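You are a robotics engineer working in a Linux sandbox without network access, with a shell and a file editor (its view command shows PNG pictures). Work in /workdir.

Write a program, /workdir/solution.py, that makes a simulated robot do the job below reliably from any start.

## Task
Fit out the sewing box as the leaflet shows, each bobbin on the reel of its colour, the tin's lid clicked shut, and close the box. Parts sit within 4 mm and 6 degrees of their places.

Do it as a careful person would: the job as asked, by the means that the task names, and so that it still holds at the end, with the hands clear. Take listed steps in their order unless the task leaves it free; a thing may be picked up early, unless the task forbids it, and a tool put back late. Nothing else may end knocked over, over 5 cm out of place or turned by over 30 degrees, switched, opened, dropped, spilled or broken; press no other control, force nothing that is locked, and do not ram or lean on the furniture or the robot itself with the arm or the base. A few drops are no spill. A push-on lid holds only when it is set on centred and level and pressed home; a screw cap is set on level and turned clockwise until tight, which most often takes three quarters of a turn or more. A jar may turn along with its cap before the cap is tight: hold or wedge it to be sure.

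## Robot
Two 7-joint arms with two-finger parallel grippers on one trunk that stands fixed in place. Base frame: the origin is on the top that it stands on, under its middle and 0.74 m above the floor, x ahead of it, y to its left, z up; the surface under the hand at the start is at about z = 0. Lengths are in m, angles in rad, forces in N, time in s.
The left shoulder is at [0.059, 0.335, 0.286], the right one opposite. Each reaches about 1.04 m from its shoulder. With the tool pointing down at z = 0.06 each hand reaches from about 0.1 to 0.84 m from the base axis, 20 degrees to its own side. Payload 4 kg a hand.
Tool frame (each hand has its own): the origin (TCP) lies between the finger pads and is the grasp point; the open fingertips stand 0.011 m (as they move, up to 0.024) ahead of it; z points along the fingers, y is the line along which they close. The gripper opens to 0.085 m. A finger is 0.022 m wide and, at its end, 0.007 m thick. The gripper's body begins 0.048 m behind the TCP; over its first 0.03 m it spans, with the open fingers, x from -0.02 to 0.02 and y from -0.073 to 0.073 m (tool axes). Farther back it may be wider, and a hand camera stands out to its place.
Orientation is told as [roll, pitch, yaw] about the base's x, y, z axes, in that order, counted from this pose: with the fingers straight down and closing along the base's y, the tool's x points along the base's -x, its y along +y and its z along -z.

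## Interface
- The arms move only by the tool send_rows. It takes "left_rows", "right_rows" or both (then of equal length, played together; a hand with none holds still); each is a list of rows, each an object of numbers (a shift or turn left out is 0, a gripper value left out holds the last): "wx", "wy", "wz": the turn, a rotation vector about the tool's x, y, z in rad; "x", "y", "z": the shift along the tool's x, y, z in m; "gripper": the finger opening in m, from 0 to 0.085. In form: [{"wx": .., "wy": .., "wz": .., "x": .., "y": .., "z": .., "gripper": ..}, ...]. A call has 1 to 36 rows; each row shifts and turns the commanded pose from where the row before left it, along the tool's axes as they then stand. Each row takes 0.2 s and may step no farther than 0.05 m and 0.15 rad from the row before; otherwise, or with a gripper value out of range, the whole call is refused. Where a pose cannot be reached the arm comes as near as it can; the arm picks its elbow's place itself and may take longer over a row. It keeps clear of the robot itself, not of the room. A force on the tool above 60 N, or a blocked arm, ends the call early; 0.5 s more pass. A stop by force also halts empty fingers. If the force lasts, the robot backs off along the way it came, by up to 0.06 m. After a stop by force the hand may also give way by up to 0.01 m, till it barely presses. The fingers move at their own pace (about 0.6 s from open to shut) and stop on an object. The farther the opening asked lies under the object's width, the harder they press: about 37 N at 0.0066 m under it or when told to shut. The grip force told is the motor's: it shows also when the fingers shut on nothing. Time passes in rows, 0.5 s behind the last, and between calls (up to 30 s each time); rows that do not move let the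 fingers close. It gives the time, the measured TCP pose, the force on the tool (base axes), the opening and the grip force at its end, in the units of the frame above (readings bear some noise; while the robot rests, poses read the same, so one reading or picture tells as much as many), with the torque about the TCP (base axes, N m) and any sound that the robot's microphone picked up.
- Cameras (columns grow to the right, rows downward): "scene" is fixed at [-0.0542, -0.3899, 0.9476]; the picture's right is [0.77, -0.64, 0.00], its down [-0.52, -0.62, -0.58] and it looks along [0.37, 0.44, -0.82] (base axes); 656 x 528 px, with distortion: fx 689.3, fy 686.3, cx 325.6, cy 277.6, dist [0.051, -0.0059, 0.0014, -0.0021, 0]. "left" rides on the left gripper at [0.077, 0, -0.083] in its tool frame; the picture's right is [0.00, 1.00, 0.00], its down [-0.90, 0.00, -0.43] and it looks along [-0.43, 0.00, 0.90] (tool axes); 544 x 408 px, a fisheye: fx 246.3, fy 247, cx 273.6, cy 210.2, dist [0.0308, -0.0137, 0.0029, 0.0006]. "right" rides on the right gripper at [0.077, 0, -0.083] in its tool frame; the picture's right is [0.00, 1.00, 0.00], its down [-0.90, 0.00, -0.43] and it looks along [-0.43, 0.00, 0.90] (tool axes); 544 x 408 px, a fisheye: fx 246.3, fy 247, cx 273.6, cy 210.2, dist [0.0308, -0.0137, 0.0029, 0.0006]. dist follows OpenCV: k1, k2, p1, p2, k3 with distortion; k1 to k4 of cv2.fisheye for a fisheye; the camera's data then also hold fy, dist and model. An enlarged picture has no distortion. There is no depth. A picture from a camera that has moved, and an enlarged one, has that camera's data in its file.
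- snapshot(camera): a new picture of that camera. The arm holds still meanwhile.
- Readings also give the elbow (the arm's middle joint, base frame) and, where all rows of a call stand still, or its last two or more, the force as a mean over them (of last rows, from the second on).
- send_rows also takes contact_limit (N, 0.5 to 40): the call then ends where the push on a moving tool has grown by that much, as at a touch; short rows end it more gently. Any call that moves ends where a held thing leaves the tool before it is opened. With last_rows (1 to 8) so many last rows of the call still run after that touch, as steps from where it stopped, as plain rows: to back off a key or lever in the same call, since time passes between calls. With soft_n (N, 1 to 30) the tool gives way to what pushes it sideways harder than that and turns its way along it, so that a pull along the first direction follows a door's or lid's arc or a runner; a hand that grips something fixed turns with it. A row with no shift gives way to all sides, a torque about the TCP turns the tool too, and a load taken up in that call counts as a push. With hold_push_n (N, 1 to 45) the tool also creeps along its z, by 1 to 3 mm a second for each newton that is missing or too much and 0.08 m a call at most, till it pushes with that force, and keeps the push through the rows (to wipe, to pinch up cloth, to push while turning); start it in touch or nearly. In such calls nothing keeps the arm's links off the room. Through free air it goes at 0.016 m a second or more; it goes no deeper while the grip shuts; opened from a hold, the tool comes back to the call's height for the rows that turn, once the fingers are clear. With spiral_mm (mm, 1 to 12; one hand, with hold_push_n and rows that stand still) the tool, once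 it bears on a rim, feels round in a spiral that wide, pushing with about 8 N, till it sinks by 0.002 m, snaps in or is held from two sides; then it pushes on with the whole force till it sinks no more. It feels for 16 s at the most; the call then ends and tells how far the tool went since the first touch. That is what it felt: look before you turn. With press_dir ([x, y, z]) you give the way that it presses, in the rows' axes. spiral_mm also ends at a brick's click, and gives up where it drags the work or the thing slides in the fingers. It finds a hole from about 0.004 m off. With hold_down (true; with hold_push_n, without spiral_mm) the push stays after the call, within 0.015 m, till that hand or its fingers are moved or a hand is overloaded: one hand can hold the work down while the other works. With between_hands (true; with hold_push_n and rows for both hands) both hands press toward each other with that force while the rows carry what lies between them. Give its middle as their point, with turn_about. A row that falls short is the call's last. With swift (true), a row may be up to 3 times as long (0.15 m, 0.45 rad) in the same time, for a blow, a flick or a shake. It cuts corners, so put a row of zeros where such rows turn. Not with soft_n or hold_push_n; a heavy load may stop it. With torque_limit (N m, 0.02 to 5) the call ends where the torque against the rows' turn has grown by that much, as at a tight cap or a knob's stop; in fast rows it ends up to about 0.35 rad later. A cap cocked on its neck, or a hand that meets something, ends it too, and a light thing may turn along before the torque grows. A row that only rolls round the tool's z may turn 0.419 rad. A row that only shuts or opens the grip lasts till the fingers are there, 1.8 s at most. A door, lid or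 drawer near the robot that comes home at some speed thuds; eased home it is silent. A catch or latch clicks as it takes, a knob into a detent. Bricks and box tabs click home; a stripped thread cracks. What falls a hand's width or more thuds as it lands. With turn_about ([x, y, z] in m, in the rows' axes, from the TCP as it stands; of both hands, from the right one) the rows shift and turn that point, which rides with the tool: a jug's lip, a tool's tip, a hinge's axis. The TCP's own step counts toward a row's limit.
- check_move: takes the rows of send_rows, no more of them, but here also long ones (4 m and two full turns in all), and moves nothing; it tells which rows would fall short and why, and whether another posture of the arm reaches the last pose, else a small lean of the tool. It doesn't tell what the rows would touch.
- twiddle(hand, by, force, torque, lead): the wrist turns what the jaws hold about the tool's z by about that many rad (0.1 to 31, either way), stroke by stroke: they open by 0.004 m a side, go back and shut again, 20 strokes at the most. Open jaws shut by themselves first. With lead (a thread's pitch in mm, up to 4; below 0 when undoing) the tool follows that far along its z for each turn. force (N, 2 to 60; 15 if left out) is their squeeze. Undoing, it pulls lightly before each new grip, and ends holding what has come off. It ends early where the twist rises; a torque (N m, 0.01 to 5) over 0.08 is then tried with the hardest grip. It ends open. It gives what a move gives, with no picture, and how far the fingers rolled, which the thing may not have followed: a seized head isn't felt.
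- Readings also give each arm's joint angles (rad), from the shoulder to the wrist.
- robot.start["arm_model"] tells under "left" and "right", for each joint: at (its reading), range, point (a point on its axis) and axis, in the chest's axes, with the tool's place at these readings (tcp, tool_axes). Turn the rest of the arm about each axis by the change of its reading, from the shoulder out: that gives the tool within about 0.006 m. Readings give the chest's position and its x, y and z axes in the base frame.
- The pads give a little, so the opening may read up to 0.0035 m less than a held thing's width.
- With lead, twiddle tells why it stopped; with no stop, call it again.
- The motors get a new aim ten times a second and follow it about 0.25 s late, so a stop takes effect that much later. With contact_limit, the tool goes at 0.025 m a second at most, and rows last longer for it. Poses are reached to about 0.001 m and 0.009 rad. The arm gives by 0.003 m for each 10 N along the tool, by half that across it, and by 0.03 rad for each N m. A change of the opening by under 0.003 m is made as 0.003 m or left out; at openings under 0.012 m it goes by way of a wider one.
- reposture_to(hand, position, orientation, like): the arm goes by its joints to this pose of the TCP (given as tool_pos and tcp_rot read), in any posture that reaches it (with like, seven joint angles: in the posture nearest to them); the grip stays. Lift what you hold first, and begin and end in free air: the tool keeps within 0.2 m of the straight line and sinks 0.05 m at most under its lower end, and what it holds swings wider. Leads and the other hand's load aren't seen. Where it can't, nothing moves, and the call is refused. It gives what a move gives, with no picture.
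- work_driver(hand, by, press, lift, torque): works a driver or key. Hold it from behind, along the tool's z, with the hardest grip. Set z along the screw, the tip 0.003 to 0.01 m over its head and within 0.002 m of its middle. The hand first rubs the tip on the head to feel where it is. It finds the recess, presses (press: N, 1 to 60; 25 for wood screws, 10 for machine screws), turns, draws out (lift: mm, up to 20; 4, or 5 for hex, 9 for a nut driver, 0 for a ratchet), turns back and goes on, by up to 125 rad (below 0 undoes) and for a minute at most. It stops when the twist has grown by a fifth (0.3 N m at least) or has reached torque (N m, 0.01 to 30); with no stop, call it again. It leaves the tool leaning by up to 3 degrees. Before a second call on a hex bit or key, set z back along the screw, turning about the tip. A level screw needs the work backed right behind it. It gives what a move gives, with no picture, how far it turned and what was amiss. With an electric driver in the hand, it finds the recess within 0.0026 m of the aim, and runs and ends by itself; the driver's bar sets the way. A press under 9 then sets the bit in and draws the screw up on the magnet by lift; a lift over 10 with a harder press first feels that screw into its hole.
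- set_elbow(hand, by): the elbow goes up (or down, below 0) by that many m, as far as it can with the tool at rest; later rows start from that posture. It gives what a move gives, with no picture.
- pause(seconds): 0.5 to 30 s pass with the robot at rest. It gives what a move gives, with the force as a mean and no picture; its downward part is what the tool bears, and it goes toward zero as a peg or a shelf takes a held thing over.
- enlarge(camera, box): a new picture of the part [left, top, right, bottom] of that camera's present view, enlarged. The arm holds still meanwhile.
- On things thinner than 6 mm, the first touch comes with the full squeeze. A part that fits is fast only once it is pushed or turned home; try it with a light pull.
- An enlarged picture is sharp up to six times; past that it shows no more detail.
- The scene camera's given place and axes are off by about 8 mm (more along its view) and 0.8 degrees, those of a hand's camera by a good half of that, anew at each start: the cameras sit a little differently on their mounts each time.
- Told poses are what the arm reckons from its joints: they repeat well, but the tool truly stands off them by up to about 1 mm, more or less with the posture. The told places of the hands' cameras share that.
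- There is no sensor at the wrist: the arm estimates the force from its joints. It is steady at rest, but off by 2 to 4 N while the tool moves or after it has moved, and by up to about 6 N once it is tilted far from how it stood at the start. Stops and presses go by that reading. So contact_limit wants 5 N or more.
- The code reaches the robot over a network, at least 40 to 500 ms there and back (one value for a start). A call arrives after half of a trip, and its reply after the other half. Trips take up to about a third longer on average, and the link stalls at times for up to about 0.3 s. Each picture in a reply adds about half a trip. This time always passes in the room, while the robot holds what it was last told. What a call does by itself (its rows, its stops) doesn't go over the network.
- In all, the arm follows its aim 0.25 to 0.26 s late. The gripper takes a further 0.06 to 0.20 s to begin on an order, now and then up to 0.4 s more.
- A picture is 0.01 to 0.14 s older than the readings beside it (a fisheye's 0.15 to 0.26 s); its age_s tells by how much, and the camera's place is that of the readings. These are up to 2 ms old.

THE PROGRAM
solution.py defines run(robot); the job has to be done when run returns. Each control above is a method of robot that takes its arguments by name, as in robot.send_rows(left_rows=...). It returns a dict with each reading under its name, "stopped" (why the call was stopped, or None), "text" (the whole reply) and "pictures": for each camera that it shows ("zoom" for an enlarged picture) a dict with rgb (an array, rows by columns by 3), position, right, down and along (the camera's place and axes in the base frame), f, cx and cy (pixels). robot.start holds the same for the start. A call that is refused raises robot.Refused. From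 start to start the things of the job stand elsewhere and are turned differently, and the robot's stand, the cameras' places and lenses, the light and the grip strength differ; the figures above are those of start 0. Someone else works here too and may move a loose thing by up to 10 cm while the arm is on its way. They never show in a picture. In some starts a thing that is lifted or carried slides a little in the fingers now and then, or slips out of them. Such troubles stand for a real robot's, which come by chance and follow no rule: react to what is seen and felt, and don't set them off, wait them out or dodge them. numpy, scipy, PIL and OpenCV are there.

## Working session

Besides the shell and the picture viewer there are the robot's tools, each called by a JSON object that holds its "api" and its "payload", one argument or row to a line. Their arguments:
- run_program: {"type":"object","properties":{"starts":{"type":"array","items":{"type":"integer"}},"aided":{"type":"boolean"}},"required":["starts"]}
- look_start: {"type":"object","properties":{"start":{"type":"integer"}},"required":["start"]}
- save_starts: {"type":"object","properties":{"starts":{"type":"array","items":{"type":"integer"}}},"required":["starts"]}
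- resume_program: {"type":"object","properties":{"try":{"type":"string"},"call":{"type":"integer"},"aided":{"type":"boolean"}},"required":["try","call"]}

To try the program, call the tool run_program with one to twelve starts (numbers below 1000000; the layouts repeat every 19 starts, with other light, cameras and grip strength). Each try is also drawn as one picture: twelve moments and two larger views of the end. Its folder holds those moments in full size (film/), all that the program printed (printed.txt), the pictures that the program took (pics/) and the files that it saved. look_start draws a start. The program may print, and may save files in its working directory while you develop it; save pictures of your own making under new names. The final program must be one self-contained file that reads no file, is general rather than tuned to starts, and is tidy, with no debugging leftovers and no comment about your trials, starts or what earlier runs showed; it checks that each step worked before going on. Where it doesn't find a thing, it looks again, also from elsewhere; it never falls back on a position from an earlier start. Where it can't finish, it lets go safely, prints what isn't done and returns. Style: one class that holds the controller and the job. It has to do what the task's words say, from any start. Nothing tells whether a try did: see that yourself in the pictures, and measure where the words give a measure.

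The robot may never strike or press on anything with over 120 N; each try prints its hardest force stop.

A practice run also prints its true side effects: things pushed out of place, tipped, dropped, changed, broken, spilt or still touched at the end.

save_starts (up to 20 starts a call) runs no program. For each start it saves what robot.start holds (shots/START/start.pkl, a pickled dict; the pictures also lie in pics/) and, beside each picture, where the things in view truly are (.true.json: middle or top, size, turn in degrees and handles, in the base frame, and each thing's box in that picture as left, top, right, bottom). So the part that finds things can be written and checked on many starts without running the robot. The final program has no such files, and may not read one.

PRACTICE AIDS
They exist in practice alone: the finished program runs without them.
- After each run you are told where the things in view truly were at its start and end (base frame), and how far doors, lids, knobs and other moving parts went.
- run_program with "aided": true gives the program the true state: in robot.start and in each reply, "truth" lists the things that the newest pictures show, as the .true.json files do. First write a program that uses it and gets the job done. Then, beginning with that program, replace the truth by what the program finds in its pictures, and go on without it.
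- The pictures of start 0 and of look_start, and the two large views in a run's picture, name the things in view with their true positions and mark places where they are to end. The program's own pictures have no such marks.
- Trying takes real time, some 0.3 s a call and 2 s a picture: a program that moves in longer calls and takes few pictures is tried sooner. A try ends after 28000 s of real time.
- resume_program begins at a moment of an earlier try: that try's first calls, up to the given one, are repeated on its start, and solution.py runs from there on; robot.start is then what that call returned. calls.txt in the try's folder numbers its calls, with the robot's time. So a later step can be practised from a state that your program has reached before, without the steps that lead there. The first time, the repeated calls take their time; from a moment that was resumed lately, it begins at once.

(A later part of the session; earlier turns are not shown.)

```bash
cd /workdir && wc -l parts/*.py && cat parts/0_head.py parts/1_shapes.py
```

```text
  263 parts/0_head.py
   55 parts/1_shapes.py
   67 parts/2_things.py
  147 parts/3_see.py
  233 parts/4_find.py
   99 parts/5_move.py
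  147 parts/6_plan.py
  240 parts/7_job.py
 1251 total
"""Fits out the sewing box as its leaflet shows and closes it.

The hand cameras are calibrated on the box, every part is found by fitting its
known outline to pictures, and each is carried to its place and checked there.
Tables are in millimetres; all else is in metres and radians.
"""
from itertools import combinations, product
from types import SimpleNamespace as Record

import cv2
import numpy as np
from numpy.linalg import inv, norm
from scipy import ndimage
from scipy.spatial import ConvexHull, cKDTree
from scipy.spatial.transform import Rotation

MM = 0.001
SIDE = {"left": 1, "right": -1}
OTHER = {"left": "right", "right": "left"}
DOWN = np.diag([-1.0, 1.0, -1.0, 1.0])
ROW = ("x", "y", "z", "wx", "wy", "wz")
UP = np.array([0, 0, 1.0, 0, 0, 0])
STILL = {"x": 0.0}
ROUGH = np.array([0.0008] * 3 + [0.006] * 3)  # how closely an arm meets its aim
HIGH = 0.35
HOVER = 0.08  # how far a hand stands back from a thing to look at it
SPARE, RELEASE = 0.012, 0.008  # how much wider than a thing the fingers open to take it and to leave it
PARK = {"left": (0.35, 0.52, HIGH, 0, 0, 1.2), "right": (0.30, -0.55, HIGH, 0, 0, -1.3)}
STATIONS = {  # x, y and yaw of the tool, from where the hand's camera overlooks the table
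    "left": ((0.45, 0.50, 0.8), (0.33, 0.56, 2.2), (0.28, 0.25, 3.3), (0.42, 0.35, 1.57), (0.45, 0.22, 0.1),
             (0.25, 0.10, 0.0)),
    "right": ((0.48, -0.20, -0.1), (0.48, 0.10, 0.0), (0.40, 0.15, -1.57), (0.27, 0.08, -3.0), (0.25, -0.22, -3.3),
              (0.48, -0.10, -1.7), (0.25, -0.08, 0.0))}


def frame(x=0.0, y=0.0, z=0.0, roll=0.0, pitch=0.0, yaw=0.0):
    """The rigid motion with this shift and these turns about x, y and z."""
    motion = np.eye(4)
    (cr, cp, cy), (sr, sp, sy) = np.cos([roll, pitch, yaw]), np.sin([roll, pitch, yaw])
    motion[:3] = [[cy * cp, cy * sp * sr - sy * cr, cy * sp * cr + sy * sr, x],
                  [sy * cp, sy * sp * sr + cy * cr, sy * sp * cr - cy * sr, y],
                  [-sp, cp * sr, cp * cr, z]]
    return motion


def moved(motion, points):
    return points @ motion[:3, :3].T + motion[:3, 3]


def heading(motion):
    return np.arctan2(motion[1, 0], motion[0, 0])


def tool_at(pose):
    """The tool's frame for a pose of a hand."""
    return frame(*pose) @ DOWN


def pose_of(tool, near):
    """The pose of a hand that has this tool frame, with the yaw that is nearest to near."""
    roll, pitch, yaw = Rotation.from_matrix((tool @ DOWN)[:3, :3]).as_euler("xyz")
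    return np.array([*tool[:3, 3], roll, pitch, near + (yaw - near + np.pi) % (2 * np.pi) - np.pi])


def backed(pose, length):
    """The pose after drawing back along the fingers."""
    return pose - length * np.r_[tool_at(pose)[:3, 2], 0, 0, 0]


def steps(way, length, angle):
    """The poses of a way, filled in so that no step is longer or turns more than this."""
    poses = [np.array(way[0], float)]
    for goal in way[1:]:
        change = goal - poses[-1]
        count = int(max(norm(change[:3]) / length, abs(change[3:]).sum() / angle)) + 1
        poses += list(np.linspace(poses[-1], goal, count + 1)[1:])
    return poses


def arm(hand, tool):
    """The wrist's bearing and distance from the shoulder, and its bend when the elbow is up."""
    x, y, z = tool[:3, 3] - 0.3095 * tool[:3, 2] - [0.06, SIDE[hand] * 0.33, 0.286]
    bearing, span = np.arctan2(y, x), norm([x, y, z])
    dip = np.arccos(np.clip((span ** 2 + 0.3143 ** 2 - 0.4208 ** 2) / (2 * 0.3143 * span), -1, 1)) - np.arcsin(z / span)
    return bearing, span, np.arccos(frame(pitch=dip, yaw=bearing)[:3, 0] @ tool[:3, 2])


def middle_yaw(hand, tool):
    """The yaw at which the arm's last joint stands in the middle of its range."""
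    return arm(hand, tool)[0] + SIDE[hand] * np.pi


def strain(hand, pose):
    """How near a pose is to the arm's limits: 0 where it is easy, over 1 where it is out of reach."""
    bearing, span, bend = arm(hand, tool_at(pose))
    mast = np.array([-0.07, -SIDE[hand] * 0.33])
    along = np.array([np.cos(bearing), np.sin(bearing)])
    apart = norm(mast - along * np.clip(mast @ along, 0, span))
    return max(0, (0.32 - span) / 0.068, (span - 0.64) / 0.08, (bend - 1.7) / 0.3, (0.17 - apart) / 0.07,
               (abs(pose[5] - bearing - SIDE[hand] * np.pi) - 2.2) / 0.8)


def line(start, end, step=5.0):
    """Points along a straight edge, each followed by its direction."""
    start, end = np.array(start, float), np.array(end, float)
    length = norm(end - start)
    count = max(2, round(length / step))
    along = (np.arange(count)[:, None] + 0.5) / count
    return np.hstack([(start + along * (end - start)) * MM, np.tile((end - start) / length, (count, 1))])


def loop(corners, step=5.0):
    return np.vstack([line(a, b, step) for a, b in zip(corners, corners[1:] + corners[:1])])


def rectangle(half_x, half_y, z, step=5.0):
    return loop([(-half_x, -half_y, z), (half_x, -half_y, z), (half_x, half_y, z), (-half_x, half_y, z)], step)


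def circle(radius, z, x=0.0, y=0.0):
    turn = np.linspace(0, 2 * np.pi, int(16 + 1.5 * radius), endpoint=False)
    cos, sin = np.cos(turn), np.sin(turn)
    return np.stack([(x + radius * cos) * MM, (y + radius * sin) * MM, z * MM + 0 * turn, -sin, cos, 0 * turn], 1)


def block(x0, x1, y0, y1, z0, z1):
    """A solid: middle, half sizes, and a radius that rounds it to an upright cylinder."""
    return [(x0 + x1) / 2, (y0 + y1) / 2, (z0 + z1) / 2, abs(x1 - x0) / 2, abs(y1 - y0) / 2, abs(z1 - z0) / 2, 1e4]


def drum(radius, z0, z1, x=0.0, y=0.0):
    return [x, y, (z0 + z1) / 2, radius, radius, (z1 - z0) / 2, radius]


def walls(half_x, half_y, thickness, z0, z1):
    """Four blocks around an open rectangle."""
    out_x, out_y = half_x + thickness, half_y + thickness
    return [solid for s in (-1, 1) for solid in (block(s * half_x, s * out_x, -out_y, out_y, z0, z1),
                                                 block(-out_x, out_x, s * half_y, s * out_y, z0, z1))]


def shape(solids, edges=(), flanks=()):
    """Flanks are the sides (x, y, r0, z0, r1, z1) of upright cones, whose outline depends on the eye."""
    solids = np.array(solids, float) * MM
    points = surface(solids)
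    middle = (points.min(0) + points.max(0)) / 2
    return Record(solids=solids, surface=points, hull=points[ConvexHull(points).vertices], middle=middle,
                  radius=norm(points - middle, axis=1).max(), edges=np.vstack([np.zeros((0, 6)), *edges]),
                  flanks=flanks, aspects=None)


def turned(profile, rings):
    """A round shape from its profile (radius, height) and the circles that show on it."""
    steps = [(a, b) for a, b in zip(profile, profile[1:]) if b[1] > a[1]]
    return shape([drum(min(a[0], b[0]), a[1], b[1]) for a, b in steps], [circle(*ring) for ring in rings],
                 [(0, 0, *a, *b) for a, b in steps])


def meeting(solids, starts, ways):
    """After what share of its way each ray first meets a solid; infinite where it meets none."""
    start, way = starts[..., None, :] - solids[:, :3], ways[..., None, :] + 1e-9
    half = solids[:, 3:6] - [0.15 * MM, 0.15 * MM, 0.02 * MM]
    a, b = (-half - start) / way, (half - start) / way
    speed = (way[..., :2] ** 2).sum(-1)
    middle = -(start[..., :2] * way[..., :2]).sum(-1) / speed
    chord = middle ** 2 - ((start[..., :2] ** 2).sum(-1) - (solids[:, 6] - 0.15 * MM) ** 2) / speed
    chord = np.sqrt(np.maximum(chord, 0))
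    enter = np.maximum(np.maximum(np.minimum(a, b).max(-1), middle - chord), 0)
    leave = np.minimum(np.maximum(a, b).min(-1), middle + chord)
    return np.where(leave > enter + 1e-4, enter, np.inf).min(-1)


def hidden(solids, points, eye):
    """Which points the solids hide from the eye."""
    return meeting(solids, points, eye - points) < 1


def distance(solids, points):
    """How far each point is from the nearest solid; below zero inside."""
    offset = points[:, None] - solids[:, :3]
    beyond = np.abs(offset) - solids[:, 3:6]
    flat = np.maximum(norm(np.maximum(beyond[..., :2], 0), axis=2) + np.minimum(beyond[..., :2].max(2), 0),
                      norm(offset[..., :2], axis=2) - solids[:, 6])
    up = beyond[..., 2]
    return (np.hypot(np.maximum(flat, 0), np.maximum(up, 0)) + np.minimum(np.maximum(flat, up), 0)).min(1)


def outline(form, eye):
    """The shape's edges together with the outlines of its flanks as seen from the eye."""
    edges = [form.edges]
    for x, y, r0, z0, r1, z1 in form.flanks:
        ex, ey, ez = eye / MM - [x, y, 0]
        lean = (r0 + (r1 - r0) / (z1 - z0) * (ez - z0)) / np.hypot(ex, ey)
        for side in (-1, 1) if abs(lean) < 0.9 and z1 - z0 > 2 else ():
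            turn = np.arctan2(ey, ex) + side * np.arccos(lean)
            cos, sin = np.cos(turn), np.sin(turn)
            edges.append(line((x + r0 * cos, y + r0 * sin, z0), (x + r1 * cos, y + r1 * sin, z1), 3.0))
    return np.vstack(edges)


def surface(solids):
    """Points that cover the solids' tops and sides."""
    points = []
    for x, y, z, half_x, half_y, half_z, radius in solids:
        u, v = (a.ravel() for a in np.meshgrid(*(np.linspace(-h, h, int(h / 0.003) + 2) for h in (half_x, half_y))))
        scale = np.minimum(1, radius / (np.hypot(u, v) + 1e-9))
        rim = (abs(u) == half_x) | (abs(v) == half_y)
        for depth in np.linspace(0, 2 * half_z, int(half_z / 0.007) + 2):
            points.append(np.stack([x + u * scale, y + v * scale, z + half_z - depth + 0 * u], 1)[rim | (depth == 0)])
    return np.vstack(points)


def spiral(count):
    """Evenly spread shares from 0 to 1, each with a bearing as a complex number."""
    return (np.arange(count) + 0.5) / count, np.exp(2.39996j * np.arange(count))


def aspects(form):
    """How a shape looks from many directions: points on its edges and on its faces, and how large it shows."""
    if form.aspects is None:
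        share, bearing = spiral(200)
        flat = bearing * np.sqrt(1 - (2 * share - 1) ** 2)
        sights, edges, faces, areas = np.stack([flat.real, flat.imag, 2 * share - 1], 1), [], [], []
        share, bearing = spiral(1500)
        flat = form.radius * np.sqrt(share) * bearing
        for sight in sights:
            eye = form.middle + max(0.25, 3 * form.radius) * sight
            seen = outline(form, eye)
            seen = seen[~hidden(form.solids, seen[:, :3], eye)]
            edges.append(seen[np.linspace(0, len(seen) - 1, 48).astype(int)])
            ways = form.middle - eye + np.stack([flat.real, flat.imag], 1) @ np.linalg.svd(sight[None])[2][1:]
            reach = meeting(form.solids, eye, ways)
            hits = eye + ways[reach < np.inf] * reach[reach < np.inf, None]
            faces.append(hits[np.linspace(0, len(hits) - 1, 32).astype(int)])
            areas.append(len(hits))
        edges = np.float32(edges)
        form.aspects = Record(sights=np.float32(sights), points=np.hstack([edges[..., :3], np.float32(faces)]),
                              along=edges[..., 3:], areas=areas / np.mean(areas))
    return form.aspects


def lean(pose):
    """The angle between a thing's axis and the vertical."""
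    return np.arccos(np.clip(pose[2, 2], -1, 1))


def gripper(opening):
    """The solids of fingers, body, wrist and camera in the tool's frame; the camera comes last."""
    half, tip = opening / 2 / MM, fingertip(opening) / MM
    fingers = [solid for s in (-1, 1) for solid in (
        block(-11, 11, s * half, s * (half + 7.5), tip - 37.5, tip),
        block(-11, 11, s * half, s * (half + 15), tip - 37.5, tip - 24),
        block(-19, 19, s * 0.8 * half, s * (half + 30), -48, tip - 34),
        block(-19, 19, s * 20, s * max(half + 30, 56), -48, -30))]
    return MM * np.array(fingers + [block(-20, 20, -73, 73, -80, -48), drum(46, -360, -78),
                                    block(40, 80, -47, 47, -180, -130), block(40, 104, -16, 16, -122, -74)])


def fingertip(opening):
    """How far the fingertips stand ahead of the tool's point."""
    return np.sqrt(0.0575 ** 2 - (opening / 2 - 0.005) ** 2) - 0.0332


PEGS = (90, 45, 0, -45, -90)
GUIDES = ([block(8 + s * 2.9, 8 + s * 8, t * 114.2, t * 120, 8, 32) for s in (-1, 1) for t in (-1, 1)]
          + [block(-80, -74.2, t * 40 + s * 2.9, t * 40 + s * 8, 8, 32) for s in (-1, 1) for t in (-1, 1)])
BOX = shape(
    [block(-91, 91, -131, 131, 0, 8.3), *walls(80, 120, 11, 0, 22), *walls(80, 120, 5.2, 0, 32),
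     *walls(80, 120, 2.2, 0, 36), *GUIDES, drum(13.5, 8, 18, -20), drum(6, 8, 20, -56)],
    [rectangle(*size, 8) for size in ((91, 131, 1.7), (91, 131, 22), (85.2, 125.2, 22), (85.2, 125.2, 32),
                                      (82.2, 122.2, 36), (80, 120, 36), (80, 120, 8.3))]
    + [circle(13.5, 20, -20), circle(9.3, 18, -20), circle(3.4, 23, -56)],
    [(-20, 0, 13.5, 8.3, 13.5, 20), (-56, 0, 6, 8.3, 6, 19)])
LID = shape(
    [block(-91, 91, -131, 131, 0, 63), block(-78, 78, -119, 119, 63, 67), block(-8, 8, -50, 50, 87, 100.5)],
    [rectangle(91, 131, 0), rectangle(91, 131, 63), rectangle(78, 119, 67), rectangle(8, 50.5, 100.5, 3)]
    + [line((x, y, 0), (x, y, 63)) for x in (-91, 91) for y in (-131, 131)])
LONG_DIVIDER = shape(
    [block(-2.5, 2.5, -119.5, 119.5, 0, 20), block(-2.5, 2.5, -37, 37, 0, 40),
     block(-2.5, 2.5, 43, 119.5, 0, 40), block(-2.5, 2.5, -119.5, -43, 0, 40)],
    [loop([(x, y, z) for y, z in ((-119.5, 0), (-119.5, 40), (-43, 40), (-43, 20), (-37, 20), (-37, 40), (37, 40),
                                  (37, 20), (43, 20), (43, 40), (119.5, 40), (119.5, 0))], 4) for x in (-2.5, 2.5)]
    + [line((-2, y, z), (2, y, z), 1) for y, z in product((-119.5, -43, -37, 37, 43, 119.5), (40,))])
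SHORT_DIVIDER = shape(
    [block(-2.5, 2.5, -49, 49, 21, 40), block(-2.5, 2.5, -49, 35.3, 0, 40), block(-2.5, 2.5, 41.1, 49, 0, 40)],
    [loop([(x, y, z) for y, z in ((-49, 0), (-49, 40), (49, 40), (49, 0), (41.1, 0), (41.1, 21), (35.3, 21),
                                  (35.3, 0))], 3) for x in (-2.5, 2.5)]
    + [line((-2, y, z), (2, y, z), 1) for y, z in product((-49, 49), (0, 40))])
NOTCH = shape(SHORT_DIVIDER.solids / MM, [line((x, y, 0), (x, y, 21), 1) for x in (-2.5, 2.5) for y in (35.3, 41.1)])
RAIL = shape(
    [block(-28, 28, -118.5, 118.5, 0, 6.4), *(drum(2.75, 6, 67.5, 0, y) for y in PEGS)],
    [rectangle(28, 118.5, 0), rectangle(28, 118.5, 6.4)],
    [(0, y, *flank) for y in PEGS for flank in ((2.75, 6.4, 2.75, 63.5), (2.75, 63.5, 1.5, 67.7))])
REEL = turned([(12.9, 0), (12.9, 3.1), (12.1, 3.1), (12.1, 40.7), (12.9, 40.7), (12.9, 43.8)],
              [(12.9, 0), (12.1, 3.1), (12.9, 40.7), (12.9, 43.8), (10.7, 43.8), (5.45, 43.8)])
BOBBIN = turned([(10.2, 0), (10.2, 1.2), (9.5, 1.2), (9.5, 10.4), (10.2, 10.4), (10.2, 11.4)],
                [(10.2, 0), (9.5, 1.2), (10.2, 11.4), (3.15, 11.4)])
NEEDLE_CASE = turned([(8.9, 0), (8.9, 51.5), (7, 55.3), (2.5, 57.5)], [(8.9, 0), (8.9, 37), (8.9, 41)])
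THIMBLE = turned([(9.6, 0), (9.6, 2), (8.9, 4), (7.9, 17.5), (5.4, 21.4)], [(9.6, 0), (5.4, 21.4)])
CUSHION = turned([(22.2, 0), (23, 17), (22.5, 20), (22.3, 27), (19, 32), (13, 35.5), (5, 37)],
                 [(22.2, 0), (22.6, 20), (22.3, 27)])
TIN = turned([(23.5, 0), (23.5, 21), (21.5, 21), (21.5, 27)], [(23.5, 0), (23.5, 21), (21.5, 27)])
TIN_LID = turned([(25.1, 0), (25.1, 10.5), (23.2, 13.2)], [(25.1, 0), (23.2, 13.2), (19.1, 13.2)])


TRUNK = shape([drum(52, 0, 55), block(-50, 50, -38, 38, 50, 85), block(-110, 75, -27, 27, 85, 104),
               block(-80, 15, -16, 16, 100, 900), drum(47, 0, 700, 60, 330), drum(47, 0, 700, 60, -330)])

# Colours against the bare table: log ratios of brightness, red to green and green to blue.
THREADS = {  # the thread, a reel's label, a bobbin's flange
    "red": ((-1.2, 0.9, -0.03), (-0.7, 0.76, 0.1), (0.05, 0.01, -0.09)),
    "yellow": ((-0.85, 0.18, 1.0), (-0.25, 0.15, 0.72), (0.05, -0.015, -0.015)),
    "green": ((-1.3, -0.49, 0.36), (-0.7, -0.33, 0.36), (0.05, -0.08, -0.065)),
    "blue": ((-1.3, -0.21, -0.5), (-0.55, -0.13, -0.45), (0.05, -0.06, -0.11)),
    "purple": ((-1.05, 0.31, -0.62), (-0.5, 0.27, -0.4), (0.05, -0.04, -0.125))}
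FELT, GINGHAM, WALNUT, BEECH = (-0.15, -0.1, 0.01), (-0.22, -0.05, -0.09), (-0.75, 0.26, 0.19), (-0.33, 0.16, 0.22)
```

```bash
cd /workdir && cat parts/2_things.py parts/3_see.py
```

```text
def part(name, form, base, place, entry, width, tips, shifts=(0,), rest=0, symmetric=True, plan=None, top=None,
         side=None):
    """A thing of the job.

    place (x, y, z, turn) is where it belongs on its base, which it first meets entry above that.
    It is gripped at this width, with the fingertips at one of the heights tips and one of the shifts along it.
    rest is its height over the table while it waits.
    A flat thing is found by its plan (colour, half sizes, height), a round one by its top and its side (colour,
    radius, height).
    """
    return Record(name=name, shape=form, base=base, place=frame(*np.array(place[:3]) * MM, yaw=place[3]),
                  entry=entry * MM, width=width * MM, tips=np.array(tips) * MM, shifts=np.array(shifts) * MM,
                  rest=rest * MM, symmetric=symmetric, plan=plan, top=top, side=side, pose=None, done=False)


def leaflet():
    """The box and its parts, in the leaflet's order. The box's x points to its rear, its y to its left."""
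    box = part("box", BOX, None, (0, 0, 0, 0), 0, 0, (), symmetric=False, plan=(FELT, 78, 118, 12))
    rail = part("peg rail", RAIL, box, (48.5, 0, 8.3, 0), 40, 5.5, (36,), plan=(WALNUT, 28, 118, 6))
    tin = part("button tin", TIN, box, (-36.7, -81, 8.3, 0), 40, 47, (5, 9, 14),
               top=((-0.75, -0.5, -0.055), 2, 25), side=((-0.95, -0.54, -0.03), 23.5, 10))
    pegs = list(zip(THREADS.items(), PEGS))
    return box, [
        part("long divider", LONG_DIVIDER, box, (8, 0, 8.3, 0), 28, 5, (20,), (0, -20, 20), rest=6,
             plan=(BEECH, 2.5, 119, 44)),
        *(part(f"{side} short divider", SHORT_DIVIDER, box, (-30.2, y, 8.3, -np.pi / 2), 40, 5, (20,), (0, -20, 20),
               rest=6, symmetric=False, plan=(BEECH, 2.5, 49, 44)) for side, y in (("left", 40), ("right", -40))),
        rail,
        *(part(f"{name} reel", REEL, rail, (0, y, 6.4, 0), 62, 25.8, (18, 28),
               top=(label, 8, 43.8), side=(thread, 12.1, 22)) for (name, (thread, label, _)), y in pegs),
        *(part(f"{name} bobbin", BOBBIN, rail, (0, y, 50.2, 0), 18, 20.4, (2.5,), top=(flange, 6.5, 11.4),
               side=(0.45 * np.array(thread) - (0.3, 0, 0.03), 9.5, 5)) for (name, (thread, _, flange)), y in pegs),
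        part("needle case", NEEDLE_CASE, box, (-20, 0, 8.3, 0), 12, 17.8, (24, 34),
             top=((-0.8, 0.26, 0.19), 3, 56), side=((-1.05, 0.2, 0.13), 8.9, 20)),
        part("thimble", THIMBLE, box, (-56, 0, 8.3, 0), 15, 18, (3.5, 8, 11),
             top=((0, 0.015, 0.03), 3, 21.4), side=((-0.3, 0.045, 0.065), 8.5, 10)),
        part("pincushion", CUSHION, box, (-36.7, 81, 8.3, 0), 40, 47.6, (4, 9, 14),
             top=((-0.32, 0.63, -0.28), 9, 35), side=((-0.8, 0.25, 0.25), 23.8, 6)),
        tin,
        part("tin lid", TIN_LID, tin, (0, 0, 21, 0), 8, 49.4, (2.5,),
             top=((0.05, 0.035, 0.095), 10, 12), side=((-0.33, 0.035, 0.09), 24.7, 6)),
        part("box lid", LID, box, (0, 0, 22, 0), 16, 16, (78,), plan=(GINGHAM, 78, 119, 67))]


class SewingBox:
    """Runs the robot and does the job. A pose of a hand is x, y, z, roll, pitch and yaw, as the robot tells it."""

    def __init__(self, robot):
        self.robot, self.state = robot, robot.start
        self.box, self.parts = leaflet()
        self.mount, self.lens = {}, {}
        if 'left' in robot.start.get('pictures', {}):  #dbg
            for hand in SIDE:
                picture = robot.start["pictures"][hand]
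                self.mount[hand] = inv(self.tool(hand)) @ self.told(picture)
                self.lens[hand] = Record(f=picture["f"], centre=np.array([picture["cx"], picture["cy"]]),
                                         size=np.array(picture["rgb"].shape[1::-1]))
        self.correction = {hand: np.eye(4) for hand in SIDE}
        self.white, self.gauge, self.mistaken = {}, [], []
        self.sheets = self.clutter = np.zeros((0, 3))
        self.wall = 0.70
        self.aimed = {hand: self.pose(hand) for hand in SIDE}
        self.held = None

    def known(self, but=None):
        return [thing for thing in (self.box, *self.parts) if thing.pose is not None and thing is not but]

    # Pictures

    @staticmethod
    def told(picture):
        """The camera's pose as the robot tells it."""
        pose = frame(*picture["position"])
        pose[:3, :3] = Rotation.from_matrix(np.stack([picture[k] for k in ("right", "down", "along")], 1)).as_matrix()
        return pose

    def make_view(self, hand, picture):
        told = self.told(picture)
        return Record(hand=hand, told=told, f=picture["f"], centre=np.array([picture["cx"], picture["cy"]]),
                      image=cv2.GaussianBlur(picture["rgb"].astype(np.float32) / 255, (0, 0), 0.8),
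                      tool=told @ inv(self.mount[hand]), opening=self.opening(hand))

    def enlarge(self, hand, box):
        return self.make_view(hand, self.robot.enlarge(camera=hand, box=[int(v) for v in box])["pictures"]["zoom"])

    def look(self, hand, points, margin=0.008):
        """An enlarged picture of as much of these points as the hand's camera sees."""
        lens = self.lens[hand]
        points = moved(inv(self.tool(hand) @ self.mount[hand] @ self.correction[hand]), points)
        off_axis = norm(points[:, :2], axis=1, keepdims=True) + 1e-9
        pixels = lens.f * points[:, :2] / off_axis * np.arctan2(off_axis, points[:, 2:]) + lens.centre
        first, last = np.array([60, 4]), lens.size - [60, 40]
        spare = lens.f * margin / norm(points, axis=1).min()
        low, high = np.clip(pixels.min(0) - spare, first, last), np.clip(pixels.max(0) + spare, first, last)
        half = np.clip((high - low).max(), 150, (last - first).min()) // 2
        middle = np.clip((low + high) // 2, first + half, last - half)
        return self.enlarge(hand, [*(middle - half), *(middle + half)])

    def look_at(self, hand, thing):
        return self.look(hand, moved(thing.pose, thing.shape.surface))

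    def camera(self, view):
        return view.told @ self.correction[view.hand]

    @staticmethod
    def project(view, points):
        """Pixels of points given in the camera's frame, and which of them lie in the picture."""
        pixels = view.f * points[..., :2] / np.maximum(points[..., 2:], 0.01) + view.centre
        height, width = view.image.shape[:2]
        inside = (points[..., 2] > 0.02) & (pixels > 3).all(-1) & (pixels < [width - 4, height - 4]).all(-1)
        return pixels, inside

    def visible_edges(self, view, form, pose, others=()):
        """The edge points of a shape that neither it, the fingers nor the other things hide."""
        camera = self.camera(view)
        eye = camera[:3, 3]
        edges = outline(form, moved(inv(pose), eye))
        edges = edges[self.project(view, moved(inv(camera) @ pose, edges[:, :3]))[1]]
        fingers = gripper(view.opening)[:-1]
        for solids, place in [(form.solids, pose), (fingers, view.tool), *((o.shape.solids, o.pose) for o in others)]:
            edges = edges[~hidden(solids, moved(inv(place) @ pose, edges[:, :3]), moved(inv(place), eye))]
        return edges

    @staticmethod
    def edge_peaks(view, pixels, normals, reach):
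        """Offsets and weights of the colour edges along each normal; a change of hue counts most."""
        steps = np.arange(-reach - 2, reach + 2.01, 0.5)
        samples = (pixels[:, None] + normals[:, None] * steps[:, None]).astype(np.float32)
        along = (normals[:, None, ::-1] * [-1, 1]).astype(np.float32)
        profile = sum(cv2.remap(view.image, samples + k * along, None, cv2.INTER_CUBIC,
                                borderMode=cv2.BORDER_REPLICATE) for k in (-2, 0, 2)) / 3
        slope = np.gradient(profile, 0.5, axis=1)
        colour = ndimage.gaussian_filter1d(profile, 8, axis=1) + 0.03
        level = norm(colour, axis=2)
        shade = (slope * colour).sum(2) / level
        strength = np.sqrt(shade ** 2 + 9 * np.maximum((slope ** 2).sum(2) - shade ** 2, 0)) / level
        before, here, after = strength[:, :-2], strength[:, 1:-1], strength[:, 2:]
        peak = (here > before) & (here >= after)
        shift = np.where(peak, 0.25 * (before - after) / np.minimum(before - 2 * here + after, -1e-9), 0)
        return steps[1:-1] + shift, np.where(peak, here ** 2 / (here ** 2 + 0.03 ** 2), 0)

    def align(self, views, form, chain, spread, reaches, others=()):
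        """Fits a shape's edges to pictures.

        chain(values, view) gives the shape's pose in that view's camera; the values are expected within
        spread of zero. Returns them and, for each view, the share of the edge points that found an edge.
        """
        spread = np.array(spread, float)
        values, support = np.zeros(len(spread)), np.zeros(len(views))
        for reach in reaches:
            rows = []
            for index, view in enumerate(views):
                local = chain(values * spread, view)
                edges = self.visible_edges(view, form, self.camera(view) @ local, others)
                if len(edges) < 8:
                    continue
                points = edges[:, :3]
                pixels = self.project(view, moved(local, points))[0]
                along = self.project(view, moved(local, points + 1e-5 * edges[:, 3:]))[0] - pixels
                normals = along[:, ::-1] * [1, -1] / (norm(along, axis=1, keepdims=True) + 1e-12)
                slopes = [((self.project(view, moved(chain((values + step) * spread, view), points))[0] - pixels)
                           * normals).sum(1) / 1e-3 for step in 1e-3 * np.eye(len(spread))]
                rows.append((np.stack(slopes, 1), *self.edge_peaks(view, pixels, normals, reach),
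                             np.full(len(points), index)))
            if not rows:
                break
            slopes, offsets, weights, owner = map(np.concatenate, zip(*rows))
            step = np.zeros(len(spread))
            for blur in np.geomspace(0.7 * reach, 0.9, 12):
                pull = weights * np.exp(-0.5 * ((offsets - (slopes @ step)[:, None]) / blur) ** 2)
                total = pull.sum(1)
                trust, target = total / (total + 0.1), (pull * offsets).sum(1) / (total + 1e-12)
                step = np.linalg.solve(slopes.T @ (slopes * trust[:, None]) + np.eye(len(spread)),
                                       slopes.T @ (trust * target) - values)
            values += step
            with np.errstate(invalid="ignore"):
                support = np.bincount(owner, pull.max(1), len(views)) / np.bincount(owner, minlength=len(views))
        return values * spread, support

    def fit(self, thing, views, spread, reach, axes=None):
        """Corrects the pose of a thing, which is off by less than reach; returns how well it shows.

        spread tells how far it may shift along and turn about its own axes, or those given.
        """
        pose = thing.pose
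        axes = pose if axes is None else axes
        scale = max(view.f / norm(self.camera(view)[:3, 3] - pose[:3, 3]) for view in views)
        others = [other for other in self.known(but=thing) if norm(other.pose[:2, 3] - pose[:2, 3]) < 0.25]
        local = inv(axes) @ pose
        values, support = self.align(views, thing.shape,
                                     lambda values, view: inv(self.camera(view)) @ axes @ frame(*values) @ local,
                                     spread, np.geomspace(np.clip(reach * scale, 4, 40), 3, 4), others)
        thing.pose = axes @ frame(*values) @ local
        self.dbg('fit', thing, views, others, np.round(values * 1000, 1), np.round(support, 2))  #dbg
        return np.nanmean(support) if np.isfinite(support).any() else 0.0

    def calibrate(self, hand):
        """Finds how the hand's camera sits on its mount from all its sets of pictures of the box."""
        views = [view for view in self.gauge if view.hand == hand]
        sets = sorted({view.set for view in views})

        def chain(values, view):
            x, y, yaw = values[6:].reshape(-1, 3)[sets.index(view.set)]
            return inv(view.told @ first @ frame(*values[:6])) @ view.box @ frame(x, y, yaw=yaw)

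        first = self.correction[hand]
        spread = [0.005] * 3 + [0.01] * 3 + [0.003, 0.003, 0.02] * len(sets)
        values, support = self.align(views, BOX, chain, spread, (14, 8, 4, 3, 2))
        self.correction[hand] = first @ frame(*values[:6])
        self.dbg('calibrate', hand, np.round(values * 1000, 1), np.round(support, 2))  #dbg
        if not np.nanmedian(support) > 0.5:
            raise RuntimeError(f"the {hand} camera's pictures of the box disagree")
```

```bash
cd /workdir && cat parts/4_find.py
```

```text
    # Finding things

    def sample(self, view, layer, points):
        """Values of a picture's layer at points of the room; not a number outside the picture."""
        camera = inv(self.camera(view)).astype(np.float32)
        pixels, inside = self.project(view, moved(camera, points.reshape(-1, 3).astype(np.float32)))
        column, row = np.where(inside[:, None], pixels + 0.5, 0).astype(int).T
        values = layer[row, column]
        values[~inside] = np.nan
        return values.reshape(*points.shape[:-1], *layer.shape[2:])

    def add_layers(self, views):
        """Gives each view its colours against the table's and the strength and direction of its edges."""
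        table = self.grid(0.02, (0.1, 0.5), (-0.3, 0.3))
        for hand in {view.hand for view in views} - set(self.white):
            seen = [self.sample(view, view.image, table) for view in views if view.hand == hand]
            self.white[hand] = np.nanmedian(np.reshape(seen, (-1, 3)), 0)
        for view in views:
            view.tint = np.log((view.image + 0.02) / (self.white[view.hand] + 0.02)) @ np.float32(
                [[1 / 3, 1, 0], [1 / 3, -1, 1], [1 / 3, 0, -1]])
            smooth = cv2.GaussianBlur(view.tint, (0, 0), 0.8) * np.float32([1, 1.5, 1.5])
            down, across = np.gradient(smooth, axis=(0, 1))
            power = (across ** 2 + down ** 2).sum(2) + 0.025 ** 2
            view.slant = (((across + 1j * down) ** 2).sum(2) / power).astype(np.complex64)

    @staticmethod
    def grid(step, xs=(-0.1, 0.68), ys=(-0.5, 0.8)):
        x, y = np.meshgrid(np.arange(*xs, step), np.arange(*ys, step), indexing="ij")
        return np.stack([x, y, 0 * x], -1)

    @staticmethod
    def likeness(tint, colour):
        """How well these tints agree with a colour, which may show paler or deeper."""
        hue = np.array(colour[1:])
        depth = np.clip(tint[..., 1:] @ hue / (hue @ hue), 0.7, 1.4)
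        error = norm(tint[..., 1:] - depth[..., None] * hue, axis=-1) / (0.025 + 0.2 * norm(hue))
        return 1 / (1 + (error ** 2 + ((tint[..., 0] - colour[0]) / 0.5) ** 2) ** 2 / 4)

    @staticmethod
    def agreed(values, share):
        """The value that this share of the views stays under, of those that have one; zero if under two have."""
        count = np.isfinite(values).sum(0)
        rank = np.round(share * np.maximum(count - 1, 0)).astype(int)
        return np.where(count > 1, np.take_along_axis(np.sort(values, 0), rank[None], 0)[0], 0)

    def flat_candidates(self, thing, views, taken):
        """The likeliest poses of a flat thing by its coloured face, away from the things that are taken."""
        colour, half_x, half_y, z = thing.plan
        step = 1.5 if half_x < 10 else 3.0
        cells = self.grid(step * MM) + [0, 0, z * MM]
        tints = [cv2.GaussianBlur(view.tint, (0, 0), 0.7 if half_x < 10 else 5) for view in views]
        seen = self.agreed(np.array([self.sample(view, self.likeness(tint, colour), cells)
                                     for view, tint in zip(views, tints)]), 0.25)
        for other in taken:
            near = norm(cells[..., :2] - other.pose[:2, 3], axis=2) < 0.17
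            seen[near] *= distance(other.shape.solids, moved(inv(other.pose), cells[near]) * [1, 1, 0]) > 6 * MM
        reach = int((np.hypot(half_x, half_y) + 10) / step)
        x, y = np.mgrid[-reach:reach + 1, -reach:reach + 1] * step
        scores, yaws = np.zeros((2, *seen.shape))
        for yaw in np.arange(0, np.pi, 2 * step / half_y):
            out = np.maximum(abs(x * np.cos(yaw) + y * np.sin(yaw)) - half_x,
                             abs(y * np.cos(yaw) - x * np.sin(yaw)) - half_y)
            face, rim = out < 0, (out > 3) & (out < 9)
            score = cv2.filter2D(seen.astype(np.float32), -1, face / face.sum() - rim / rim.sum(),
                                 borderType=cv2.BORDER_CONSTANT)
            yaws[score > scores] = yaw
            scores = np.maximum(scores, score)
        found = []
        while scores.max() > 0.2 and len(found) < 4:
            cell = np.unravel_index(scores.argmax(), scores.shape)
            found.append(frame(*cells[cell][:2], thing.rest, yaw=yaws[cell]))
            scores[(abs(moved(inv(found[-1]), cells)[..., :2]) < MM * np.array([half_x + 8, half_y / 2])).all(2)] = 0
        return found

    def round_scores(self, thing, views, cells):
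        """How well a round thing, standing at each cell, agrees with the pictures."""
        form, (top, top_radius, top_z), (side, side_radius, side_z) = thing.shape, thing.top, thing.side
        eye = np.array([0.15, 0, 0.4])
        edges = outline(form, eye)
        edges = edges[~hidden(form.solids, edges[:, :3], eye)]
        edges = edges[::len(edges) // 50 + 1]
        patches = np.vstack([circle(top_radius, top_z)[::4, :3], [[side_radius * MM, 0, side_z * MM]]])
        points = np.vstack([edges[:, :3], patches])
        found, tops, sides = [], [], []
        for view in views:
            camera = self.camera(view)
            seen = self.project(view, moved(inv(camera), cells + [0, 0, top_z * MM]))[1]
            sight = camera[:3, 3] - cells[seen]
            facing = np.exp(1j * np.arctan2(sight[:, 1], sight[:, 0]))[:, None]
            flat = facing * (points[:, 0] + 1j * points[:, 1])
            spots = cells[seen, None] + np.stack([flat.real, flat.imag, points[:, 2] + 0 * flat.real], -1)
            flat = facing * (edges[:, 3] + 1j * edges[:, 4])
            ahead = spots[:, :len(edges)] + 1e-4 * np.stack([flat.real, flat.imag, edges[:, 5] + 0 * flat.real], -1)
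            along = (self.project(view, moved(inv(camera), ahead))[0]
                     - self.project(view, moved(inv(camera), spots[:, :len(edges)]))[0]) @ [1, -1j]
            support, tint = np.full(len(cells), np.nan), np.full((len(cells), len(patches), 3), np.nan)
            support[seen] = -(self.sample(view, view.slant, spots[:, :len(edges)])
                              * along ** 2 / (abs(along) ** 2 + 1e-12)).real.mean(1)
            tint[seen] = self.sample(view, view.tint, spots[:, len(edges):])
            tint[np.flatnonzero(seen)[norm(sight[:, :2], axis=1) < 0.4 * sight[:, 2]], -1] = np.nan
            found.append(support)
            tops.append(self.likeness(tint[:, :-1], top).mean(1))
            sides.append(self.likeness(tint[:, -1], side))
        colours = self.agreed(np.array(tops), 0.5) * (0.2 + 0.8 * self.agreed(np.array(sides), 0.7))
        return self.agreed(np.array(found), 0.5) * np.sqrt(colours)

    def find_flat(self, thing, views, taken):
        fits = [(0.5, None)]
        for start in self.flat_candidates(thing, views, taken):
            showing = [view for view in views if len(self.visible_edges(view, thing.shape, start)) > 60]
            for turn in () if len(showing) < 2 else (0,) if thing.symmetric else (0, np.pi):
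                thing.pose = start @ frame(yaw=turn)
                fits.append((self.fit(thing, showing, (0.003, 0.003, 0, 0, 0, 0.03), 0.006), thing.pose))
            if max(support for support, _ in fits) > 0.62:
                break
        thing.pose = max(fits, key=lambda fit: fit[0])[1]
        self.dbg('flat', thing.name, np.round([f[0] for f in fits[1:]], 2), thing.pose is not None and (np.round(thing.pose[:2, 3], 4), round(np.degrees(heading(thing.pose)) - 90, 1)))  #dbg

    def find_round(self, things, views):
        """Gives each round thing the place on the table where it shows best, the plainest first."""
        cells = self.grid(2.5 * MM, (-0.04, 0.68)).reshape(-1, 3)
        busy = [self.sample(view, cv2.GaussianBlur(abs(view.slant) ** 2, (0, 0), 6), cells + [0, 0, 0.01])
                for view in views]
        cells = cells[self.agreed(np.array(busy), 0.25) > 0.06]
        cells = cells[cKDTree(np.vstack([self.sheets, TRUNK.surface[TRUNK.surface[:, 2] < 0.05]])[:, :2])
                      .query(cells[:, :2], distance_upper_bound=0.02)[0] > 0.012]
        for other in self.known():
            cells = cells[distance(other.shape.solids, moved(inv(other.pose), cells + [0, 0, 0.004])) > 8 * MM]
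        scores = np.zeros((len(things), len(cells)))
        for index, thing in enumerate(things):
            colour, radius, z = thing.top
            tints = np.array([self.sample(view, view.tint, cells + [radius * MM, 0, z * MM]) for view in views])
            likely = self.agreed(self.likeness(tints, colour), 0.6) > 0.3
            scores[index, likely] = self.round_scores(thing, views, cells[likely])
            for name, spot in self.mistaken:
                scores[index] *= name != thing.name or norm(cells - spot, axis=1) > 0.012
        while scores.size and scores.max() > 0.12:
            index, cell = np.unravel_index(scores.argmax(), scores.shape)
            thing, score = things[index], scores[index, cell]
            thing.pose = frame(*cells[cell])
            self.fit(thing, views, (0.002, 0.002), 0.002)
            scores[:, norm(cells - cells[cell], axis=1) < thing.width / 2 + 0.012] = 0
            self.dbg('round', thing.name, round(score, 2), round(scores[index].max(), 2), np.round(thing.pose[:2, 3], 4))  #dbg
            scores[index] = 0

    def textured_points(self, views):
        """Points of the room that two pictures agree on."""
        finder, features, points = cv2.SIFT_create(contrastThreshold=0.03), [], [np.zeros((0, 3))]
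        for view in views:
            grey = view.image.mean(2)
            spots, codes = finder.detectAndCompute(np.clip(grey * 140 / np.median(grey), 0, 255).astype(np.uint8), None)
            if len(spots) > 2:
                camera = self.camera(view)
                rays = np.c_[(cv2.KeyPoint_convert(spots) - view.centre) / view.f, np.ones(len(spots))]
                rays = rays @ camera[:3, :3].T / norm(rays, axis=1, keepdims=True)
                features.append((camera[:3, 3], rays, codes / norm(codes, axis=1, keepdims=True)))
        for (eye, rays, codes), (other_eye, other_rays, other_codes) in combinations(features, 2):
            base, unlike = other_eye - eye, 1 - codes @ other_codes.T
            if 0.02 < norm(base) < 0.45:
                best = np.partition(unlike, 1, axis=1)
                sure = best[:, 0] < 0.6 * best[:, 1]
                first, second = rays[sure], other_rays[unlike.argmin(1)[sure]]
                across = np.cross(first, second)
                sine = norm(across, axis=1) + 1e-9
                depth = (np.cross(base, second) * across).sum(1) / sine ** 2
                meet = (abs(across @ base) < 1.5 * MM * sine) & (depth > 0.1) & (sine > 0.14)
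                points.append(eye + first[meet] * depth[meet, None])
        return np.vstack(points)

    def find_sheets(self, views):
        """Points that cover the leaning leaflets and the stands behind them."""
        points, found = self.textured_points(views), [np.zeros((0, 3))]
        points = points[(points[:, 2] > 0.02) & (points[:, 2] < 0.32)]
        for thing in self.known():
            points = points[distance(thing.shape.solids, moved(inv(thing.pose), points)) > 0.03]
        for _ in range(3):
            best = (0, 0, 0, 0)
            for yaw, lean in product(np.arange(-1, 1, 0.02), np.arange(0.2, 0.8, 0.02)):
                depths = moved(inv(frame(pitch=lean, yaw=yaw)), points[points[:, 2] > 0.072])[:, 0]
                counts, bins = np.histogram(depths, 250, (-0.25, 1))
                best = max(best, (counts.max(), bins[counts.argmax()] + 0.0025, lean, yaw))
            count, depth, lean, yaw = best
            if count < 25:
                break
            plane = frame(pitch=lean, yaw=yaw) @ frame(depth)
            local = moved(inv(plane), points)
            along = np.sort(local[abs(local[:, 0]) < 0.005, 1])
            along = max(np.split(along, np.flatnonzero(np.diff(along) > 0.05) + 1), key=len)
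            face = moved(plane, self.grid(0.01, (-0.5, 1), (along[0] - 0.02, along[-1] + 0.03))[..., [2, 1, 0]])
            face = face[(face[:, 0, 2] > 0) & (face[:, 0, 2] < 0.29)]
            found += [face.reshape(-1, 3), face.reshape(-1, 3) * [1, 1, 0],
                      *(face[:, side] * [1, 1, share] for side in (0, -1) for share in np.arange(0.1, 1, 0.1))]
            points = points[(abs(local[:, 0]) > 0.03) | (abs(local[:, 1] - np.median(along)) > 0.35)]
            self.dbg('sheet', count, round(lean, 2), round(yaw, 2), np.round(face[0, [0, -1]], 3).tolist())  #dbg
        return np.vstack(found)

    def find_clutter(self, views):
        """Points of low things that are no part of the job: there no picture shows the bare table."""
        bare = [(self.likeness(view.tint, (-0.1, 0.005, 0.01)) > 0.05).astype(np.float32) for view in views]
        cells, found = self.grid(4 * MM, (-0.04, 0.68)).reshape(-1, 3), []
        for z in np.arange(0.006, 0.05, 0.008):
            seen = np.array([self.sample(view, 1 - layer, cells + [0, 0, z]) for view, layer in zip(views, bare)])
            cells = cells[(self.agreed(seen, 0.15) > 0.5) & (np.isfinite(seen).sum(0) > 3)]
            found.append(cells + [0, 0, z])
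        points, covered = np.vstack(found), [(thing, moved(thing.pose, thing.shape.surface)) for thing in self.known()]
        apart = cKDTree(np.vstack([cover for _, cover in covered])[:, :2]).query(points[:, :2])[0] > 0.018
        racks = [cover * [1, 1, 0] + [0, 0, 0.02] for thing, cover in covered if thing.rest and not thing.done]
        return np.vstack([points[apart], *racks])

    def study(self, views):
        """Finds the parts that aren't in the box yet and whatever else stands around."""
        loose = [thing for thing in self.parts if not thing.done]
        for thing in loose:
            thing.pose = None
        for thing in loose:
            if thing.plan:
                self.find_flat(thing, views, self.known())
        self.sheets = self.find_sheets(views)
        self.find_round([thing for thing in loose if thing.top], views)
        self.clutter = self.find_clutter(views)

    def find_box(self, views):
        self.find_flat(self.box, views, [])
        if self.box.pose is None:
            raise RuntimeError("the box is not to be seen")

    def add_gauge(self, views):
        """Adds pictures of the box, all taken while it stood in one place, to the cameras' calibration."""
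        views = [view for view in views if len(self.visible_edges(view, BOX, self.box.pose)) > 150]
        self.gauge += [Record(**vars(view), box=self.box.pose, set=len(self.gauge)) for view in views]
        for hand in {view.hand for view in views}:
            self.calibrate(hand)
```

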